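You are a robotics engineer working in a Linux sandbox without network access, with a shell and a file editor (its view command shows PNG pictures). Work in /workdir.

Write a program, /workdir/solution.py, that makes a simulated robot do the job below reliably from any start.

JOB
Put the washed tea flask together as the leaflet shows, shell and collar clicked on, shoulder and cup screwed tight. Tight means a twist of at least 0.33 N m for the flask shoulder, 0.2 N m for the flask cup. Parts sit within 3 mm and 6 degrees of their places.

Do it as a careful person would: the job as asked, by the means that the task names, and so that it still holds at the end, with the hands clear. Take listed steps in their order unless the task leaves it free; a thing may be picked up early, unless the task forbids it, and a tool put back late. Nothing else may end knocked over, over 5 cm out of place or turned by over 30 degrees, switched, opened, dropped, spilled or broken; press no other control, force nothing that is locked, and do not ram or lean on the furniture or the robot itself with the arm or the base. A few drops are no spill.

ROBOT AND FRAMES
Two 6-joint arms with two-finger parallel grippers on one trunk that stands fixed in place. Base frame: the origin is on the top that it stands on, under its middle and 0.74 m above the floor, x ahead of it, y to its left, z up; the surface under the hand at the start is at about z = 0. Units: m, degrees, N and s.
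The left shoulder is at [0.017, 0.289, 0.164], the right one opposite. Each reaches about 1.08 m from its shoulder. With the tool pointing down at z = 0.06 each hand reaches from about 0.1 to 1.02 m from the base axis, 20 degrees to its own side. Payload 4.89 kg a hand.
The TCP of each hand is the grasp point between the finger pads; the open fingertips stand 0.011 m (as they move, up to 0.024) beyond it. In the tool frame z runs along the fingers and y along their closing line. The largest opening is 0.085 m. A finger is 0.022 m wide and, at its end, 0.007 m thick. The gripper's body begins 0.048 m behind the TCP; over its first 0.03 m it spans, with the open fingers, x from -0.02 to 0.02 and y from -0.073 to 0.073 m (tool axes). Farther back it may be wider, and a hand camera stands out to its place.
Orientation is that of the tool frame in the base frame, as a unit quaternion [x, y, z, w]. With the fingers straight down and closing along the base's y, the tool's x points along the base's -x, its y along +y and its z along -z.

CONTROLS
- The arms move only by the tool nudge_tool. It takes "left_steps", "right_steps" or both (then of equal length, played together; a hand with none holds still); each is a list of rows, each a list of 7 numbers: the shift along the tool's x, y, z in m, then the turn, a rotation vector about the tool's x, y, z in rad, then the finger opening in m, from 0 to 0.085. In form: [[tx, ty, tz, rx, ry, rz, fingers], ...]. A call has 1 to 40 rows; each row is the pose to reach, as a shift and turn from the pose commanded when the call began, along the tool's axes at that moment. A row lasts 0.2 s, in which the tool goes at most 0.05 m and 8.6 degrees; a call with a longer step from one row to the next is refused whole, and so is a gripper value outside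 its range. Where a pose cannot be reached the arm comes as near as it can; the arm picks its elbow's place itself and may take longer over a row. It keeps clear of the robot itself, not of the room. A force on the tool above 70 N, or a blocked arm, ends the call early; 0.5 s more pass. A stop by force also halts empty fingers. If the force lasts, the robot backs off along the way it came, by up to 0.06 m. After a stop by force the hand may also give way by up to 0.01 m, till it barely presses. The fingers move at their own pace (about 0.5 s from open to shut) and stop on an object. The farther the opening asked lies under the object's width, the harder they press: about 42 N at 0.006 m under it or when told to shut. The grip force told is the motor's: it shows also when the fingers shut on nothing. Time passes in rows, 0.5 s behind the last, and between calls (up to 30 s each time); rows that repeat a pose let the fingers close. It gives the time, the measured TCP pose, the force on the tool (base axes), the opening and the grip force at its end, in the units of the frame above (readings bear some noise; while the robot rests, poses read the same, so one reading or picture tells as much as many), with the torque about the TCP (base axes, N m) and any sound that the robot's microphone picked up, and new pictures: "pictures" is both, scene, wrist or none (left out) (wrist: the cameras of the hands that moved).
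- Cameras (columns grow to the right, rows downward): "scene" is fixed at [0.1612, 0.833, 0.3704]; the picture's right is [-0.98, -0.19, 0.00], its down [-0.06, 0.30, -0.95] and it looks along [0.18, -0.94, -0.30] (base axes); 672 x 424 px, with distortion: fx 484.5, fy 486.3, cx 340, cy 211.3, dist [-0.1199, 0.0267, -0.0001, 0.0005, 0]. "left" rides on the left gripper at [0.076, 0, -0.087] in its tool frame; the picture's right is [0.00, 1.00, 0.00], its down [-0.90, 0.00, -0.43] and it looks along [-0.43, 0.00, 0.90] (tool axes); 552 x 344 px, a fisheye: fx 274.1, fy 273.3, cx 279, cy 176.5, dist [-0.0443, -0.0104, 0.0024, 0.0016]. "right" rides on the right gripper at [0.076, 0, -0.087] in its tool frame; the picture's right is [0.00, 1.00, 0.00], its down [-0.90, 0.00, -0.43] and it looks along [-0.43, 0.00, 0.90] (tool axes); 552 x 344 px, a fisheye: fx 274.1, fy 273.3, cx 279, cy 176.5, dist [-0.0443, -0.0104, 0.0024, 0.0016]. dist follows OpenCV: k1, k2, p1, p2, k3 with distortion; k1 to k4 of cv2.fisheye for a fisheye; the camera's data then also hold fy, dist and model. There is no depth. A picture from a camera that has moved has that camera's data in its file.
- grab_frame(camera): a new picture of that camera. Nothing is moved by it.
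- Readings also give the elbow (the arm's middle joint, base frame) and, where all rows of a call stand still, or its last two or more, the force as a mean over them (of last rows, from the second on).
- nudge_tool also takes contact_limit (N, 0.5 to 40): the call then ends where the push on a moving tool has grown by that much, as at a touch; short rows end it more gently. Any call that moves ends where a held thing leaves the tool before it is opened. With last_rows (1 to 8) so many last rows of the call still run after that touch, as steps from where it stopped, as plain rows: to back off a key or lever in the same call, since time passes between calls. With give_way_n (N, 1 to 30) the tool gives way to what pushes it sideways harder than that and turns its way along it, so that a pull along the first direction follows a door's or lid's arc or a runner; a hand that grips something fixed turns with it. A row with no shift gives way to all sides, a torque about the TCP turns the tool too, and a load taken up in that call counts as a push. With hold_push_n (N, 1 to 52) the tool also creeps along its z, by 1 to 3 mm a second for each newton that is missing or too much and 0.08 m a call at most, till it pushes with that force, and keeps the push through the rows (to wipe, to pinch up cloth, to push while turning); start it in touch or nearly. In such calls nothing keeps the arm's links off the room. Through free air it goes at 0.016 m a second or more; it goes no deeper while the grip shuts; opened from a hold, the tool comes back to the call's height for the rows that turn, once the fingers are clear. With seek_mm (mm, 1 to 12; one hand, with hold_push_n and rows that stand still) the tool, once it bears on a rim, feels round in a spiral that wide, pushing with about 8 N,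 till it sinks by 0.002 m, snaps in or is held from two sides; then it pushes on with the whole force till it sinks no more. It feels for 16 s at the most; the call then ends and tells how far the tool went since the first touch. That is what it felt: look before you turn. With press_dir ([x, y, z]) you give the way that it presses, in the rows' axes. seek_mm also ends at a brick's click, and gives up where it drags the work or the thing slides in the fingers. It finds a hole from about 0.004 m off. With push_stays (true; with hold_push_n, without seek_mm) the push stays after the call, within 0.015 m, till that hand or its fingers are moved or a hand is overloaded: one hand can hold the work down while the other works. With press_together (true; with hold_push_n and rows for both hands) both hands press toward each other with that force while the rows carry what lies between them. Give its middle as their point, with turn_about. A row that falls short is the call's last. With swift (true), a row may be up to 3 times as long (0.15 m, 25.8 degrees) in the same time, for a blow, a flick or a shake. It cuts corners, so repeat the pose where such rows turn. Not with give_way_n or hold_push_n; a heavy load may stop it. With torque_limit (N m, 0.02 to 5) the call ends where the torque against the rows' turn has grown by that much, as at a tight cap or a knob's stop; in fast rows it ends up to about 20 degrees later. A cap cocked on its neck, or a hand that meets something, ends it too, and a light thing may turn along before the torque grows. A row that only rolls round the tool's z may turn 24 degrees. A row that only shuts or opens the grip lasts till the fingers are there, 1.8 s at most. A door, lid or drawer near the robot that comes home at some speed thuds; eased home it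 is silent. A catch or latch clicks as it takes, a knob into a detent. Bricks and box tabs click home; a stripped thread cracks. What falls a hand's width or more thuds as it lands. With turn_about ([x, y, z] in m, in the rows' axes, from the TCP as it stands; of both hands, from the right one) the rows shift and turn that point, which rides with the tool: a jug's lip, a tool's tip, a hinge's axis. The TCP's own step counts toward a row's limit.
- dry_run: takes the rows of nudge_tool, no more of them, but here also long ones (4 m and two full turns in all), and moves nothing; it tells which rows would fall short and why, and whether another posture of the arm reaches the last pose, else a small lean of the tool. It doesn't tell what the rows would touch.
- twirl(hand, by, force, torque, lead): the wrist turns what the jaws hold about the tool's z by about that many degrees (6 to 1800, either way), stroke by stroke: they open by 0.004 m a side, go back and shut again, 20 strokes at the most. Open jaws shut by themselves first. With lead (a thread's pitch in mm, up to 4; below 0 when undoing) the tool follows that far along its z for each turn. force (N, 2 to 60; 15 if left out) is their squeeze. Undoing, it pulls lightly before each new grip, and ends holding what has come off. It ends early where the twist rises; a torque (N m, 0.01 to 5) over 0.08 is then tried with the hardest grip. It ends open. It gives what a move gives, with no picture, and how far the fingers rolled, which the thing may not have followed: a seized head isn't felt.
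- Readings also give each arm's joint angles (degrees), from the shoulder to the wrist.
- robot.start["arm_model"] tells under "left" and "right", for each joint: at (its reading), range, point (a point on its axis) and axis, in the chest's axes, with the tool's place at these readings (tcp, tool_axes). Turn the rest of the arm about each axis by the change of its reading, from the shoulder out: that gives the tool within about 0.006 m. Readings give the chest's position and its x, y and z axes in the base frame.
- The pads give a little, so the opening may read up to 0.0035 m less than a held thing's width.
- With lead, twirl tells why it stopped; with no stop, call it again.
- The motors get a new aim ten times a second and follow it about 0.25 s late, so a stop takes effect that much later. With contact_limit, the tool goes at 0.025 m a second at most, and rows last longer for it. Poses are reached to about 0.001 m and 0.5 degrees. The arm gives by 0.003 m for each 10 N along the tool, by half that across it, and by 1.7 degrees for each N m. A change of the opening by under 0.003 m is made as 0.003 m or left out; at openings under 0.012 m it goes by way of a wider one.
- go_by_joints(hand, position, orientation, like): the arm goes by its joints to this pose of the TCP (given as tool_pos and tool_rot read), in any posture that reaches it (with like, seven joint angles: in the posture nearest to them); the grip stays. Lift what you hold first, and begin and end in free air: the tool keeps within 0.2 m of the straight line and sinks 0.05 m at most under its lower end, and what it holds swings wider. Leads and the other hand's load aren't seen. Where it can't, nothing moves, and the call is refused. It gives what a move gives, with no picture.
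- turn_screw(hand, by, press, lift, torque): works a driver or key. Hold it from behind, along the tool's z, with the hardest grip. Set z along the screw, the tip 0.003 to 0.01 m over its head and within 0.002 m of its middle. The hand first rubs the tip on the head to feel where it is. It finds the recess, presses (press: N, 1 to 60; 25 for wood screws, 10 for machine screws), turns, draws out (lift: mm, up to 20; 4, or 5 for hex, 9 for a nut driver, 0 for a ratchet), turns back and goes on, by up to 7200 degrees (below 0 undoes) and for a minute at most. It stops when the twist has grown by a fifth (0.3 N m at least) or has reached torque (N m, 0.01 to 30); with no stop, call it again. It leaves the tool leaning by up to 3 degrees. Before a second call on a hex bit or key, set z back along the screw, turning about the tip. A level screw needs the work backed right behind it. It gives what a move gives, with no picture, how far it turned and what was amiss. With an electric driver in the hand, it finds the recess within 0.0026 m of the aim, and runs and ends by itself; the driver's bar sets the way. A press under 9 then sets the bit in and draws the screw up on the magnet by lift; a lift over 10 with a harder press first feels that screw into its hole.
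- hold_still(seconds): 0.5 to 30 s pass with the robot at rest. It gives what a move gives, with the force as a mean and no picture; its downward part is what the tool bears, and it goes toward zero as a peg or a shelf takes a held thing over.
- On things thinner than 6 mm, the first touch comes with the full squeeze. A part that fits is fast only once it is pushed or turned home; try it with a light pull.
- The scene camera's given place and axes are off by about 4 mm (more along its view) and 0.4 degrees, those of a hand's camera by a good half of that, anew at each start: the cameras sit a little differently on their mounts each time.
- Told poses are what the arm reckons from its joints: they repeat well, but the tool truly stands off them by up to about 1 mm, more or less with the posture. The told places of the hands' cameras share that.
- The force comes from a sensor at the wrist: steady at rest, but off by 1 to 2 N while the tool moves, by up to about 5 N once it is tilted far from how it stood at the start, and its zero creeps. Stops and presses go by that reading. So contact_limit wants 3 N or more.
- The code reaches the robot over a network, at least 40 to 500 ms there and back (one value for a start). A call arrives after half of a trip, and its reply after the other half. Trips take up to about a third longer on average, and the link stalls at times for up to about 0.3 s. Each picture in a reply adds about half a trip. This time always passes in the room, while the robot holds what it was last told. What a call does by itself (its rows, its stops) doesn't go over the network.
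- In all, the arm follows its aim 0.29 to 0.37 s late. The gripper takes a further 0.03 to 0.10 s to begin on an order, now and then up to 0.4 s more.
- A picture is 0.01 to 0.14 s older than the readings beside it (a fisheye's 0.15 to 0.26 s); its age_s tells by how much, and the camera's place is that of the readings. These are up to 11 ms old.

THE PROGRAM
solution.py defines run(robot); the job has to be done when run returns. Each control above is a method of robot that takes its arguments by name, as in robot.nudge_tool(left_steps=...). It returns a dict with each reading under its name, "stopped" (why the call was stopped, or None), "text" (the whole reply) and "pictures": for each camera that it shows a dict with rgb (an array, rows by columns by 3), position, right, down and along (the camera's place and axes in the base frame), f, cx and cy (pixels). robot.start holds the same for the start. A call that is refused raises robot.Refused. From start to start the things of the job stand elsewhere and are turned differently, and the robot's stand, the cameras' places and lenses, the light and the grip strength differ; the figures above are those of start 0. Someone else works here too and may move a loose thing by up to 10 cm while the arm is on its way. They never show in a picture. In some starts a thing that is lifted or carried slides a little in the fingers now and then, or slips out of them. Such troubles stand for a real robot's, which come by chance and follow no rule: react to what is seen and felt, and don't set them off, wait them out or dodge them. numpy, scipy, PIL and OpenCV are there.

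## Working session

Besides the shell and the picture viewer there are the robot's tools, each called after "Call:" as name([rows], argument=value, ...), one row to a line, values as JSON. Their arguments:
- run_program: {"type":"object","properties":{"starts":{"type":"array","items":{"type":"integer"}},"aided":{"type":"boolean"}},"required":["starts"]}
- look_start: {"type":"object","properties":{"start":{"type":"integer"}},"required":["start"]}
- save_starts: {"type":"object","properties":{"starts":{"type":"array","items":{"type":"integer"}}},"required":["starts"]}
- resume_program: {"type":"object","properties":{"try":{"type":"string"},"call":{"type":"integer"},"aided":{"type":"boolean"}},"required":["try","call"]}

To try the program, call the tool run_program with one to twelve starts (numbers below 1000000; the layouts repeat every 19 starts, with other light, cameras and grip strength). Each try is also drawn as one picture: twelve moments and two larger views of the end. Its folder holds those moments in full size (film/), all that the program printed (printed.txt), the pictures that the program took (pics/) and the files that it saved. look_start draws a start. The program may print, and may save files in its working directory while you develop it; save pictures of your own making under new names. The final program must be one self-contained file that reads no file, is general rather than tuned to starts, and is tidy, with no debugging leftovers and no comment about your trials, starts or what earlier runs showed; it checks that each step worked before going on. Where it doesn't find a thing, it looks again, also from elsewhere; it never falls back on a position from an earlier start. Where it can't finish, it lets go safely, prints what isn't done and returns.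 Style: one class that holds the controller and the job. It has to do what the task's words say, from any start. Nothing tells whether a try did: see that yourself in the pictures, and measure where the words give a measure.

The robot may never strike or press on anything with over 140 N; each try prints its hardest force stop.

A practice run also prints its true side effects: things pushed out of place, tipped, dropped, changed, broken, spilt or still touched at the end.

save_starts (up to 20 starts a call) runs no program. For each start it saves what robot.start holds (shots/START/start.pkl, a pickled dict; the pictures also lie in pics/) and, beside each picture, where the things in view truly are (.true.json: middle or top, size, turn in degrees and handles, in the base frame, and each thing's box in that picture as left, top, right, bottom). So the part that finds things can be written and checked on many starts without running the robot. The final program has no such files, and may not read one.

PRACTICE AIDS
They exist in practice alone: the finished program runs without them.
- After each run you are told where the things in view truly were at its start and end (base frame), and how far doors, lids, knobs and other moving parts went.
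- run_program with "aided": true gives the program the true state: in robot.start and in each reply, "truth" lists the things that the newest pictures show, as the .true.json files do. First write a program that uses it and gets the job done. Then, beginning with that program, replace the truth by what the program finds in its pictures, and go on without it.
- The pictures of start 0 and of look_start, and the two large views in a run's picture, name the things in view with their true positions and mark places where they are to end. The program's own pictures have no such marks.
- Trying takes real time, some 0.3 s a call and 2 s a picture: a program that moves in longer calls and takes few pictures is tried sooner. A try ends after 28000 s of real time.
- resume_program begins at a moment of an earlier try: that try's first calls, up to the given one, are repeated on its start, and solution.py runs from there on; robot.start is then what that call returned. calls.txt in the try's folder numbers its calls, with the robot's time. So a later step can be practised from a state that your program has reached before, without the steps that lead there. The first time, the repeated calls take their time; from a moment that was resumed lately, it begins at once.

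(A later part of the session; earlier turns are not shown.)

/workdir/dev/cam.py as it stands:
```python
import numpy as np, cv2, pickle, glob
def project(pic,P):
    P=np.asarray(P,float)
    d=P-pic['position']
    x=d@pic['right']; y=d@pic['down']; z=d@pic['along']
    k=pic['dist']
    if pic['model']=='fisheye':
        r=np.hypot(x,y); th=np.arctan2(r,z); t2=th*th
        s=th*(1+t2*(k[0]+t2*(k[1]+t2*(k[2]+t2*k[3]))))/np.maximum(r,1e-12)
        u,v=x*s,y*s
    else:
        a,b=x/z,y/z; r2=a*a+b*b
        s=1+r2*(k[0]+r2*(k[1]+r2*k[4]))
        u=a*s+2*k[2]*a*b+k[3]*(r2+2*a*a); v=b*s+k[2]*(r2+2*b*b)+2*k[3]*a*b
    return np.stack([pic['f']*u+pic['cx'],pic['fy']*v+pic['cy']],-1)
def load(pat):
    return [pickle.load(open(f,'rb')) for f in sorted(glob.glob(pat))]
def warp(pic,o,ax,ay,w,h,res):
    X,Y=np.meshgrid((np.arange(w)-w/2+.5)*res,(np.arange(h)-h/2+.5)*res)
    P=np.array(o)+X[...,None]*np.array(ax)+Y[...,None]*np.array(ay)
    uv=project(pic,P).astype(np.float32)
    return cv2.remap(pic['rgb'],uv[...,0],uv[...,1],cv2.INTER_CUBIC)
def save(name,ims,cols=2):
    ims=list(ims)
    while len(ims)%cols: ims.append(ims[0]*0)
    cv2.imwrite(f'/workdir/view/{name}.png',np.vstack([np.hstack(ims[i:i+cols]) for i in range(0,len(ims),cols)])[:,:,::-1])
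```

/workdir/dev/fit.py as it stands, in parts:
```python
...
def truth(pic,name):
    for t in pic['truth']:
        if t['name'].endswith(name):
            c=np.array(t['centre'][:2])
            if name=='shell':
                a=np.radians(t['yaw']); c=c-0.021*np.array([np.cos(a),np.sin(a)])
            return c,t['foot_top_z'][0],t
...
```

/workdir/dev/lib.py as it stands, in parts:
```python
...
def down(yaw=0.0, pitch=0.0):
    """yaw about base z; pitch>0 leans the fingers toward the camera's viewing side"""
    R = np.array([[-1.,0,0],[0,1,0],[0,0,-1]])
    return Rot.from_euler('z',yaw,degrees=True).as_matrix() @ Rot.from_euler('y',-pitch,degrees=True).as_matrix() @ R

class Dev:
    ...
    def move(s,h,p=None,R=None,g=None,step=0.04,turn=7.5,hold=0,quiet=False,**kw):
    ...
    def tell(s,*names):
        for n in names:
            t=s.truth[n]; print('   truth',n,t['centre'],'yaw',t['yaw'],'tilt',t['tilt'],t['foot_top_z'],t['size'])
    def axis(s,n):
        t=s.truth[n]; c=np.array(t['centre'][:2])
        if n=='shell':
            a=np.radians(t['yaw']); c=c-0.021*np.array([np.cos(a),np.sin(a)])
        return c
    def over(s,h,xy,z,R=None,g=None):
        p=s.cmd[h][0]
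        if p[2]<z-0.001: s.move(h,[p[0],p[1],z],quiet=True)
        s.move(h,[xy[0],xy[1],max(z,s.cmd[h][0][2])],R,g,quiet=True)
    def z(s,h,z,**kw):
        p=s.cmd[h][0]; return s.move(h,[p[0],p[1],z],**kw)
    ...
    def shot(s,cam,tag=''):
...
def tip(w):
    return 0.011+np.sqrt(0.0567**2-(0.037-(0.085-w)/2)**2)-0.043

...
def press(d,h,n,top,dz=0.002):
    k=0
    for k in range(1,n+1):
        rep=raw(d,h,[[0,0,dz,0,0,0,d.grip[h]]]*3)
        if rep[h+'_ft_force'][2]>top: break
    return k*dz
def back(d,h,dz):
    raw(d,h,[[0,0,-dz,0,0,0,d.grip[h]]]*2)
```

```bash
cd /workdir; cat > dev/ex11.py <<'E'
def run(robot):
    d=Dev(robot)
    h='right'
    d.shot(h,'a'); f=d.axis('collar')
    d.move(h,[*f,0.245],g=0.042,hold=1,quiet=True)
    d.z(h,0.22,contact_limit=3,step=0.001,hold=1)
    dz=press(d,h,6,30,0.003); d.shot(h,'collaron'); d.tell('collar')
    back(d,h,dz); d.z(h,0.28,hold=1,quiet=True); d.shot(h,'collardone'); d.tell('collar','shoulder')
    d.over(h,[0.42,-0.3],0.33,down(),g=0.085)
    h='left'
    for n,w,depth,zo,zt in (('strainer',0.031,0.012,0.28,0.225),('cork',0.033,0.009,0.275,0.24)):
        d.shot(h,'a')
        c=d.axis(n); top=d.truth[n]['foot_top_z'][1]; f=d.axis('collar')
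        d.over(h,c,0.3,down(0),g=0.055); d.z(h,top+0.06,quiet=True,hold=1); d.shot(h,n)
        d.z(h,top-depth+tip(w),hold=1,step=0.02,quiet=True); d.move(h,g=w-0.005,hold=2)
        d.z(h,0.3,hold=1,quiet=True); d.shot(h,n+'held'); d.tell(n)
        off=d.axis(n)-d.cmd[h][0][:2]; print(off)
        d.move(h,[*(f-off),0.3],hold=1,quiet=True); d.z(h,zo,hold=1,quiet=True); d.shot(h,n+'over'); d.tell(n)
        d.z(h,zt,contact_limit=3,step=0.002,hold=1); d.shot(h,n+'on'); d.tell(n)
        dz=press(d,h,2,10); back(d,h,dz)
        d.move(h,g=0.045,hold=1,quiet=True); d.z(h,0.29,hold=1,quiet=True); d.shot(h,n+'rel'); d.tell(n)
        d.move(h,[*f,0.28],g=0.02,hold=1,quiet=True)
        d.z(h,0.235,contact_limit=3,step=0.002,hold=1)
        dz=press(d,h,4,25,0.003); back(d,h,dz)
        d.z(h,0.3,hold=1,quiet=True); d.shot(h,n+'done'); d.tell(n)
    d.over(h,[0.42,0.3],0.33,down(),g=0.085)
    h='right'; n='cup'
    d.shot(h,'a')
    c=d.axis(n); top=d.truth[n]['foot_top_z'][1]; f=d.axis('collar')
    d.over(h,c,0.3,down(0),g=0.085); d.z(h,top+0.06,quiet=True,hold=1); d.shot(h,n)
    d.z(h,top-0.035+tip(0.06),hold=1,step=0.02,quiet=True); d.move(h,g=0,hold=2)
    d.z(h,0.32,hold=1,quiet=True); d.shot(h,n+'held'); d.tell(n)
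    off=d.axis(n)-d.cmd[h][0][:2]; print(off)
    d.move(h,[*(f-off),0.32],hold=1,quiet=True); d.z(h,0.27,hold=1,quiet=True); d.shot(h,n+'over'); d.tell(n)
    d.z(h,0.23,contact_limit=3,step=0.002,hold=1); d.shot(h,n+'on'); d.tell(n)
E
cat dev/lib.py dev/ex11.py > solution.py
```

```text
(no output)
```

Call:
resume_program(try="runs/015_start5", call=212, aided=true)

```text
start 5: the program ran to its end; ended at 451 s after 85 calls; force stops 0; side effects: teaflask cup is still touched; picture: runs/016_start5/film.png
truly, at the start (base frame, m): flask foot middle [0.371, 0.005, 0.01], turned -110.0 degrees; liner pad middle [0.344, 0.129, 0.014], turned -19.0 degrees; flask liner middle [0.514, 0.124, 0.097], turned -58.0 degrees; neck seal middle [0.365, 0.263, 0.01], turned 24.0 degrees; tea strainer middle [0.479, 0.278, 0.035], turned -45.0 degrees; flask cork middle [0.417, 0.379, 0.02], turned 39.0 degrees; flask shell middle [0.442, -0.2, 0.072], turned -56.0 degrees; flask shoulder middle [0.277, -0.159, 0.039], turned -92.0 degrees; pouring collar middle [0.257, -0.273, 0.012], turned -92.0 degrees; flask cup middle [0.384, -0.353, 0.039], turned 104.0 degrees; grey draining tray middle [0.359, -0.248, 0.006], turned -92.0 degrees; grey draining tray middle [0.392, 0.254, 0.007], turned -90.0 degrees; tea flask leaflet middle [0.68, -0.008, 0.133], turned -89.0 degrees
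truly, at the end (base frame, m): flask foot middle [0.372, 0.004, 0.01], turned -116.0 degrees; flask liner middle [0.373, 0.004, 0.112], turned -65.0 degrees; tea strainer middle [0.372, 0.003, 0.193], turned -45.0 degrees; flask cork middle [0.372, 0.003, 0.223], turned 39.0 degrees; flask shell middle [0.367, 0.024, 0.078], turned 103.0 degrees; flask shoulder middle [0.372, 0.004, 0.17], turned 52.0 degrees; pouring collar middle [0.372, 0.004, 0.201], turned -95.0 degrees; flask cup middle [0.372, 0.004, 0.219], turned 104.0 degrees; grey draining tray middle [0.392, 0.254, 0.007], turned -90.0 degrees; tea flask leaflet middle [0.68, -0.008, 0.133], turned -89.0 degrees; grey draining tray middle [0.359, -0.248, 0.006], turned -92.0 degrees
9.8 | []
   truth cork [0.417, 0.379, 0.269] yaw 39.0 tilt 0 [0.254, 0.285] [0.033, 0.033, 0.031]
[0. 0.]
   truth cork [0.372, 0.004, 0.245] yaw 39.0 tilt 0 [0.229, 0.26] [0.033, 0.033, 0.031]
t=410.7 left aim=[0.373 0.004 0.24 ] at=[0.3736, 0.0038, 0.2529] yaw=0.1 F=[-0.3, -0.1, 0.7] M=[0.0, -0.05, 0.0] w=0.0325 gf=20.2 | ["stopped in row 14 (left hand): the force on the tool changed by as much as was asked; the commanded pose now lies on the row's line, as far along as the tool got"]
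   truth cork [0.373, 0.004, 0.222] yaw 39.0 tilt 0 [0.207, 0.238] [0.033, 0.033, 0.031]
  raw 0.1 [0.3738, 0.0037, 0.2528] F [-0.43, 0.2, 4.78] M [0.01, -0.07, 0.01] 0.0325 20.2 []
  raw 0.1 [0.3739, 0.0036, 0.2528] F [-1.02, 0.62, 9.72] M [0.05, -0.02, 0.0] 0.0325 20.5 []
  raw 0.1 [0.3733, 0.004, 0.2529] F [-0.1, -0.1, 0.9] M [-0.02, -0.06, 0.0] 0.0325 20.4 []
   truth cork [0.373, 0.004, 0.223] yaw 39.0 tilt 0 [0.207, 0.238] [0.033, 0.033, 0.031]
t=421.6 left aim=[0.373 0.004 0.235] at=[0.3734, 0.0038, 0.262] yaw=0.1 F=[0.0, 0.1, 1.0] M=[0.0, 0.0, 0.01] w=0.0205 gf=0.1 | ["stopped in row 12 (left hand): the force on the tool changed by as much as was asked; the commanded pose now lies on the row's line, as far along as the tool got"]
  raw 0.1 [0.3736, 0.0036, 0.2619] F [-0.31, 0.34, 7.18] M [0.01, 0.02, 0.0] 0.0205 0.4 []
  raw 0.1 [0.3739, 0.0034, 0.2618] F [-0.93, 0.78, 14.16] M [0.08, 0.05, 0.01] 0.0205 0.2 []
  raw 0.1 [0.3736, 0.0035, 0.2617] F [-0.55, 0.76, 20.69] M [0.1, 0.07, 0.0] 0.0205 0.2 []
  raw 0.1 [0.3738, 0.0032, 0.2617] F [-2.47, 1.92, 27.81] M [0.14, 0.09, 0.0] 0.0208 2.2 []
  raw 0.1 [0.373, 0.0043, 0.262] F [-0.2, 0.2, 1.4] M [-0.08, -0.08, 0.0] 0.0205 0.6 []
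   truth cork [0.373, 0.003, 0.223] yaw 39.0 tilt 0 [0.207, 0.238] [0.033, 0.033, 0.031]
t=439.5 right aim=[ 0.384  -0.353   0.0571] at=[0.3837, -0.3528, 0.0571] yaw=0.2 F=[0.1, 0.1, 0.5] M=[0.0, -0.01, 0.01] w=0.0601 gf=42.0 | []
   truth cup [0.384, -0.353, 0.301] yaw 104.0 tilt 0 [0.267, 0.336] [0.061, 0.061, 0.069]
[0. 0.]
   truth cup [0.372, 0.004, 0.251] yaw 104.0 tilt 0 [0.216, 0.286] [0.061, 0.061, 0.069]
t=450.8 right aim=[0.373 0.004 0.23 ] at=[0.3716, 0.004, 0.2373] yaw=0.2 F=[0.7, 0.2, -2.1] M=[0.0, 0.08, 0.01] w=0.0601 gf=41.1 | ["stopped in row 19 (right hand): the force on the tool changed by as much as was asked; the commanded pose now lies on the row's line, as far along as the tool got"]
   truth cup [0.372, 0.004, 0.219] yaw 104.0 tilt 0 [0.184, 0.253] [0.061, 0.061, 0.069]
```

```bash
cd /workdir; head -48 runs/016_start5/printed.txt | cut -c1-130; tail -1 runs/016_start5/calls.txt; python3 - <<'E'
import sys; sys.path.insert(0,'dev')
from cam import *
f=lambda p:cv2.resize(p['rgb'][::-1,::-1][20:280,143:403],None,fx=1.3,fy=1.3,interpolation=cv2.INTER_CUBIC)
P=[load(f'runs/{r}_start5/shot*_{n}.pkl')[-1] for r,n in [('015','shdone'),('015','collar'),('015','collarheld'),('015','collarover'),('016','collardone'),('016','strainer'),('016','strainerover'),('016','strainerdone'),('016','corkover'),('016','corkdone'),('016','cupover'),('016','cupon')]]
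save('a',[f(p) for p in P],4)
E
```

```text
t=339.0 right aim=[0.373 0.004 0.22 ] at=[0.3734, 0.004, 0.2325] yaw=0.2 F=[0.4, -0.1, 1.4] M=[0.02, 0.07, 0.02] w=0.0425 gf=0.0 |
  raw 0.2 [0.3735, 0.0041, 0.2323] F [-0.23, -0.7, 7.12] M [0.0, 0.07, 0.02] 0.0428 0.0 []
  raw 0.2 [0.3736, 0.0043, 0.2324] F [-0.87, -0.35, 14.34] M [-0.03, 0.14, 0.01] 0.0403 5.7 []
  raw 0.2 [0.3737, 0.0045, 0.2324] F [-2.1, -1.99, 21.04] M [-0.07, 0.23, 0.04] 0.0403 5.2 []
  raw 0.2 [0.3734, 0.0042, 0.2312] F [-2.76, -1.1, 24.89] M [-0.19, 0.16, 0.02] 0.0403 5.1 ['heard: snap']
  raw 0.2 [0.3736, 0.0043, 0.231] F [-3.23, -1.31, 32.32] M [-0.23, 0.21, 0.01] 0.0409 6.4 []
   truth collar [0.373, 0.005, 0.201] yaw -95.0 tilt 0 [0.193, 0.209] [0.052, 0.052, 0.016]
  raw 0.2 [0.3734, 0.0038, 0.2328] F [-0.2, 0.2, 0.4] M [-0.03, -0.04, 0.01] 0.0425 0.2 ['stopped in row 2 (right hand): the held 
   truth collar [0.373, 0.004, 0.201] yaw -95.0 tilt 0 [0.193, 0.209] [0.052, 0.052, 0.016]
   truth shoulder [0.373, 0.004, 0.17] yaw 52.0 tilt 0 [0.135, 0.204] [0.102, 0.102, 0.069]
t=359.5 left aim=[0.479  0.278  0.0778] at=[0.4796, 0.2781, 0.0783] yaw=0.1 F=[-0.4, 0.0, 0.3] M=[-0.02, -0.06, 0.01] w=0.0316 gf=
   truth strainer [0.478, 0.278, 0.257] yaw -45.0 tilt 0 [0.226, 0.288] [0.03, 0.032, 0.062]
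[-0.001  0.   ]
   truth strainer [0.373, 0.004, 0.237] yaw -45.0 tilt 0 [0.206, 0.268] [0.03, 0.032, 0.062]
t=371.4 left aim=[0.374 0.004 0.225] at=[0.3741, 0.004, 0.2363] yaw=0.1 F=[0.2, 0.1, 0.7] M=[0.0, 0.02, -0.01] w=0.0316 gf=24.3 | 
   truth strainer [0.373, 0.004, 0.193] yaw -45.0 tilt 0 [0.162, 0.224] [0.03, 0.032, 0.062]
  raw 0.1 [0.3741, 0.0039, 0.2363] F [-0.41, 0.58, 4.76] M [0.02, 0.0, -0.01] 0.0316 24.2 []
  raw 0.1 [0.3742, 0.0038, 0.2363] F [-1.03, 1.02, 9.07] M [0.03, 0.05, 0.0] 0.0316 25.0 []
  raw 0.1 [0.3742, 0.0038, 0.2364] F [0.0, 0.2, 0.2] M [0.0, 0.03, 0.0] 0.0316 24.2 []
   truth strainer [0.373, 0.004, 0.193] yaw -45.0 tilt 0 [0.162, 0.224] [0.03, 0.032, 0.062]
t=384.0 left aim=[0.373 0.004 0.235] at=[0.3732, 0.0041, 0.2483] yaw=0.1 F=[0.1, 0.3, 0.8] M=[-0.04, 0.02, 0.0] w=0.0195 gf=0.2 | 
  raw 0.1 [0.3732, 0.004, 0.2479] F [-0.52, 0.9, 6.7] M [0.0, 0.05, 0.01] 0.0195 0.0 []
  raw 0.1 [0.3734, 0.0038, 0.2481] F [-1.53, 1.67, 14.31] M [0.02, 0.1, 0.01] 0.0195 0.3 []
  raw 0.1 [0.3732, 0.0038, 0.248] F [-0.66, 1.3, 20.69] M [0.04, 0.1, 0.01] 0.0201 0.7 []
  raw 0.1 [0.3733, 0.0036, 0.2479] F [-1.65, 2.08, 27.39] M [0.1, 0.14, 0.01] 0.0201 1.4 []
  raw 0.1 [0.3723, 0.0041, 0.2482] F [0.5, -0.1, 1.7] M [-0.02, 0.01, 0.01] 0.0195 0.1 []
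   truth strainer [0.373, 0.004, 0.193] yaw -45.0 tilt 0 [0.162, 0.224] [0.03, 0.032, 0.062]
t=400.4 left aim=[0.417  0.379  0.0496] at=[0.4178, 0.379, 0.0499] yaw=0.1 F=[-0.1, 0.1, 0.1] M=[-0.01, -0.03, 0.0] w=0.0325 gf=19
   truth cork [0.417, 0.379, 0.269] yaw 39.0 tilt 0 [0.254, 0.285] [0.033, 0.033, 0.031]
[0. 0.]
   truth cork [0.372, 0.004, 0.245] yaw 39.0 tilt 0 [0.229, 0.26] [0.033, 0.033, 0.031]
t=410.7 left aim=[0.373 0.004 0.24 ] at=[0.3736, 0.0038, 0.2529] yaw=0.1 F=[-0.3, -0.1, 0.7] M=[0.0, -0.05, 0.0] w=0.0325 gf=20.2 
   truth cork [0.373, 0.004, 0.222] yaw 39.0 tilt 0 [0.207, 0.238] [0.033, 0.033, 0.031]
  raw 0.1 [0.3738, 0.0037, 0.2528] F [-0.43, 0.2, 4.78] M [0.01, -0.07, 0.01] 0.0325 20.2 []
  raw 0.1 [0.3739, 0.0036, 0.2528] F [-1.02, 0.62, 9.72] M [0.05, -0.02, 0.0] 0.0325 20.5 []
  raw 0.1 [0.3733, 0.004, 0.2529] F [-0.1, -0.1, 0.9] M [-0.02, -0.06, 0.0] 0.0325 20.4 []
   truth cork [0.373, 0.004, 0.223] yaw 39.0 tilt 0 [0.207, 0.238] [0.033, 0.033, 0.031]
t=421.6 left aim=[0.373 0.004 0.235] at=[0.3734, 0.0038, 0.262] yaw=0.1 F=[0.0, 0.1, 1.0] M=[0.0, 0.0, 0.01] w=0.0205 gf=0.1 | ["s
  raw 0.1 [0.3736, 0.0036, 0.2619] F [-0.31, 0.34, 7.18] M [0.01, 0.02, 0.0] 0.0205 0.4 []
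  raw 0.1 [0.3739, 0.0034, 0.2618] F [-0.93, 0.78, 14.16] M [0.08, 0.05, 0.01] 0.0205 0.2 []
  raw 0.1 [0.3736, 0.0035, 0.2617] F [-0.55, 0.76, 20.69] M [0.1, 0.07, 0.0] 0.0205 0.2 []
  raw 0.1 [0.3738, 0.0032, 0.2617] F [-2.47, 1.92, 27.81] M [0.14, 0.09, 0.0] 0.0208 2.2 []
  raw 0.1 [0.373, 0.0043, 0.262] F [-0.2, 0.2, 1.4] M [-0.08, -0.08, 0.0] 0.0205 0.6 []
   truth cork [0.373, 0.003, 0.223] yaw 39.0 tilt 0 [0.207, 0.238] [0.033, 0.033, 0.031]
t=439.5 right aim=[ 0.384  -0.353   0.0571] at=[0.3837, -0.3528, 0.0571] yaw=0.2 F=[0.1, 0.1, 0.5] M=[0.0, -0.01, 0.01] w=0.0601 g
   truth cup [0.384, -0.353, 0.301] yaw 104.0 tilt 0 [0.267, 0.336] [0.061, 0.061, 0.069]
[0. 0.]
   truth cup [0.372, 0.004, 0.251] yaw 104.0 tilt 0 [0.216, 0.286] [0.061, 0.061, 0.069]
297 450.9 s grab_frame
```

View /workdir/view/a.png

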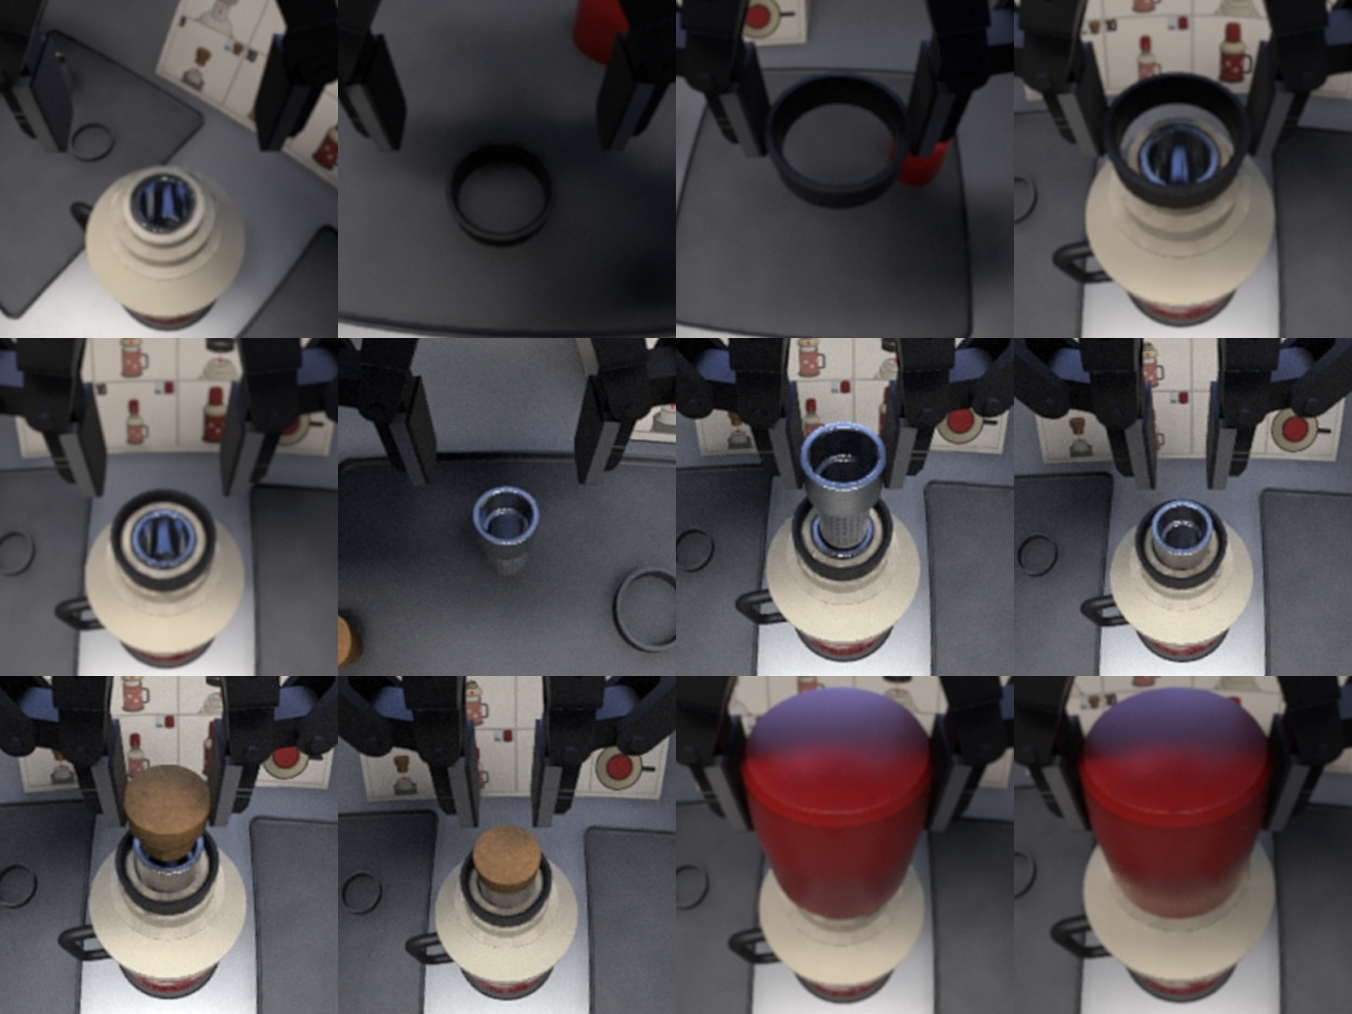

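```bash
cd /workdir; ls; ls dev runs; cat dev/lib.py; cat dev/ex11.py
```

```text
dev
pics
runs
shots
solution.py
start0
view
dev:
c6.pkl
cal1.py
cal2.py
cam.py
ex1.py
ex10.py
ex11.py
ex2.py
ex3.py
ex4.py
ex5.py
ex6.py
ex7.py
ex8.py
ex9.py
fit.py
lay.py
lib.py
prof.py

runs:
002_start1
003_start10
004_start10
005_start5
006_start5
007_start5
008_start6
009_start6
010_start5
011_start5
012_start5
013_start5
014_start5
015_start5
016_start5
import numpy as np, cv2, pickle, json, time
from scipy.spatial.transform import Rotation as Rot, Slerp

def down(yaw=0.0, pitch=0.0):
    """yaw about base z; pitch>0 leans the fingers toward the camera's viewing side"""
    R = np.array([[-1.,0,0],[0,1,0],[0,0,-1]])
    return Rot.from_euler('z',yaw,degrees=True).as_matrix() @ Rot.from_euler('y',-pitch,degrees=True).as_matrix() @ R

class Dev:
    def __init__(s, robot):
        s.r=robot; s.last=robot.start; s.n=0
        s.cmd={}; s.grip={}; s.truth={}
        for h in ('left','right'):
            s.cmd[h]=s.pose(h); s.grip[h]=0.085
            if s.last[h+'_grip_force']>5: s.grip[h]=0.0
        s.note(robot.start)
    def note(s,rep):
        if 'left_tool_pos' in rep: s.last=rep
        for t in rep.get('truth',[]) or []:
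            s.truth[t['name'].split()[-1]]=t
        return rep
    def T(s,n): return np.array(s.truth[n]['centre'])
    def pose(s,h):
        return np.array(s.last[h+'_tool_pos'],float), Rot.from_quat(s.last[h+'_tool_rot']).as_matrix()
    def rows(s,h,p,R,g,step=0.04,turn=7.5):
        p0,R0=s.cmd[h]
        d=R0.T@(np.array(p)-p0); w=Rot.from_matrix(R0.T@R).as_rotvec()
        n=max(1,int(np.ceil(max(np.linalg.norm(d)/step,np.degrees(np.linalg.norm(w))/turn))))
        return [list(d*(i+1)/n)+list(w*(i+1)/n)+[g] for i in range(n)]
    def move(s,h,p=None,R=None,g=None,step=0.04,turn=7.5,hold=0,quiet=False,**kw):
        p=s.cmd[h][0] if p is None else np.array(p,float)
        R=s.cmd[h][1] if R is None else R
        g=s.grip[h] if g is None else g
        rows=s.rows(h,p,R,g,step,turn)
        if len(rows)+hold>40:
            p0,R0=s.cmd[h]
            Rm=R0@Rot.from_rotvec(Rot.from_matrix(R0.T@R).as_rotvec()/2).as_matrix()
            rep=s.move(h,(p0+p)/2,Rm,g,step,turn,quiet=quiet,**kw)
            if rep['stopped']: return rep
            return s.move(h,p,R,g,step,turn,hold,quiet=quiet,**kw)
        rows+= [rows[-1]]*hold
        rep=s.note(s.r.nudge_tool(**{h+'_steps':rows},**kw))
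        s.grip[h]=g
        s.cmd[h]=(p,R)
        short='out of reach' in rep['text']
        if rep['stopped'] or short or 'hold_push_n' in kw or 'give_way_n' in kw: s.cmd[h]=s.pose(h)
        if not quiet or short or rep['stopped']: s.show(h,p)
        if short or 'passed its limit' in rep['text']: raise RuntimeError('short or force stop')
        return rep
    def yaw(s,h):
        R=s.pose(h)[1]; return np.degrees(np.arctan2(-R[0,1],R[1,1]))
    def tell(s,*names):
        for n in names:
            t=s.truth[n]; print('   truth',n,t['centre'],'yaw',t['yaw'],'tilt',t['tilt'],t['foot_top_z'],t['size'])
    def axis(s,n):
        t=s.truth[n]; c=np.array(t['centre'][:2])
        if n=='shell':
            a=np.radians(t['yaw']); c=c-0.021*np.array([np.cos(a),np.sin(a)])
        return c
    def over(s,h,xy,z,R=None,g=None):
        p=s.cmd[h][0]
        if p[2]<z-0.001: s.move(h,[p[0],p[1],z],quiet=True)
        s.move(h,[xy[0],xy[1],max(z,s.cmd[h][0][2])],R,g,quiet=True)
    def z(s,h,z,**kw):
        p=s.cmd[h][0]; return s.move(h,[p[0],p[1],z],**kw)
    def show(s,h,p=None):
        rep=s.last
        extra=[l for l in rep['text'].split('\n') if not l.startswith(('left_','right_','chest','time_s','pictures','left joints','right joints'))]
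        print(f"t={rep['time_s']} {h} aim={None if p is None else np.round(p,4)} at={rep[h+'_tool_pos']} yaw={s.yaw(h):.1f} F={rep[h+'_ft_force']} M={rep[h+'_torque']} w={rep[h+'_grip_width']} gf={rep[h+'_grip_force']}",'|',extra)
    def shot(s,cam,tag=''):
        rep=s.note(s.r.grab_frame(camera=cam))
        pic=rep['pictures'][cam]
        s.n+=1
        d=dict(pic); d['truth']=rep.get('truth'); d['cam']=cam
        for h in ('left','right'):
            d[h+'_pos']=s.last.get(h+'_tool_pos'); d[h+'_rot']=s.last.get(h+'_tool_rot'); d[h+'_w']=s.last.get(h+'_grip_width')
        pickle.dump(d,open(f'shot_{s.n:03d}_{tag}.pkl','wb'))
        return pic
    def cam_at(s,h,target,dist,R):
        """TCP position that puts the camera dist from target, looking at it"""
        c=np.array([0.076,0,-0.087]); a=np.array([-0.431,0,0.902])
        return np.array(target)-R@(c+a*dist)

def tip(w):
    return 0.011+np.sqrt(0.0567**2-(0.037-(0.085-w)/2)**2)-0.043

def spin(d,h,deg,step=15,g=None,hold=1,**kw):
    n=int(np.ceil(abs(deg)/step)); g=d.grip[h] if g is None else g
    rows=[[0,0,0,0,0,np.radians(deg)*(i+1)/n,g] for i in range(n)]
    rows+=[rows[-1]]*hold
    rep=d.note(d.r.nudge_tool(**{h+'_steps':rows},**kw)); d.cmd[h]=d.pose(h); d.grip[h]=g
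    d.show(h); return rep

def raw(d,h,rows,**kw):
    rep=d.note(d.r.nudge_tool(**{h+'_steps':rows},**kw)); d.cmd[h]=d.pose(h); d.grip[h]=rows[-1][6]
    print('  raw',round(d.yaw(h),1),rep[h+'_tool_pos'],'F',rep.get(h+'_mean force',rep[h+'_ft_force']),'M',rep[h+'_torque'],rep[h+'_grip_width'],rep[h+'_grip_force'],[l[:90] for l in rep['text'].split('\n') if 'heard' in l or 'stop' in l or 'reach' in l or 'seek' in l or 'touch' in l])
    return rep
def press(d,h,n,top,dz=0.002):
    k=0
    for k in range(1,n+1):
        rep=raw(d,h,[[0,0,dz,0,0,0,d.grip[h]]]*3)
        if rep[h+'_ft_force'][2]>top: break
    return k*dz
def back(d,h,dz):
    raw(d,h,[[0,0,-dz,0,0,0,d.grip[h]]]*2)
def run(robot):
    d=Dev(robot)
    h='right'
    d.shot(h,'a'); f=d.axis('collar')
    d.move(h,[*f,0.245],g=0.042,hold=1,quiet=True)
    d.z(h,0.22,contact_limit=3,step=0.001,hold=1)
    dz=press(d,h,6,30,0.003); d.shot(h,'collaron'); d.tell('collar')
    back(d,h,dz); d.z(h,0.28,hold=1,quiet=True); d.shot(h,'collardone'); d.tell('collar','shoulder')
    d.over(h,[0.42,-0.3],0.33,down(),g=0.085)
    h='left'
    for n,w,depth,zo,zt in (('strainer',0.031,0.012,0.28,0.225),('cork',0.033,0.009,0.275,0.24)):
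        d.shot(h,'a')
        c=d.axis(n); top=d.truth[n]['foot_top_z'][1]; f=d.axis('collar')
        d.over(h,c,0.3,down(0),g=0.055); d.z(h,top+0.06,quiet=True,hold=1); d.shot(h,n)
        d.z(h,top-depth+tip(w),hold=1,step=0.02,quiet=True); d.move(h,g=w-0.005,hold=2)
        d.z(h,0.3,hold=1,quiet=True); d.shot(h,n+'held'); d.tell(n)
        off=d.axis(n)-d.cmd[h][0][:2]; print(off)
        d.move(h,[*(f-off),0.3],hold=1,quiet=True); d.z(h,zo,hold=1,quiet=True); d.shot(h,n+'over'); d.tell(n)
        d.z(h,zt,contact_limit=3,step=0.002,hold=1); d.shot(h,n+'on'); d.tell(n)
        dz=press(d,h,2,10); back(d,h,dz)
        d.move(h,g=0.045,hold=1,quiet=True); d.z(h,0.29,hold=1,quiet=True); d.shot(h,n+'rel'); d.tell(n)
        d.move(h,[*f,0.28],g=0.02,hold=1,quiet=True)
        d.z(h,0.235,contact_limit=3,step=0.002,hold=1)
        dz=press(d,h,4,25,0.003); back(d,h,dz)
        d.z(h,0.3,hold=1,quiet=True); d.shot(h,n+'done'); d.tell(n)
    d.over(h,[0.42,0.3],0.33,down(),g=0.085)
    h='right'; n='cup'
    d.shot(h,'a')
    c=d.axis(n); top=d.truth[n]['foot_top_z'][1]; f=d.axis('collar')
    d.over(h,c,0.3,down(0),g=0.085); d.z(h,top+0.06,quiet=True,hold=1); d.shot(h,n)
    d.z(h,top-0.035+tip(0.06),hold=1,step=0.02,quiet=True); d.move(h,g=0,hold=2)
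    d.z(h,0.32,hold=1,quiet=True); d.shot(h,n+'held'); d.tell(n)
    off=d.axis(n)-d.cmd[h][0][:2]; print(off)
    d.move(h,[*(f-off),0.32],hold=1,quiet=True); d.z(h,0.27,hold=1,quiet=True); d.shot(h,n+'over'); d.tell(n)
    d.z(h,0.23,contact_limit=3,step=0.002,hold=1); d.shot(h,n+'on'); d.tell(n)
```

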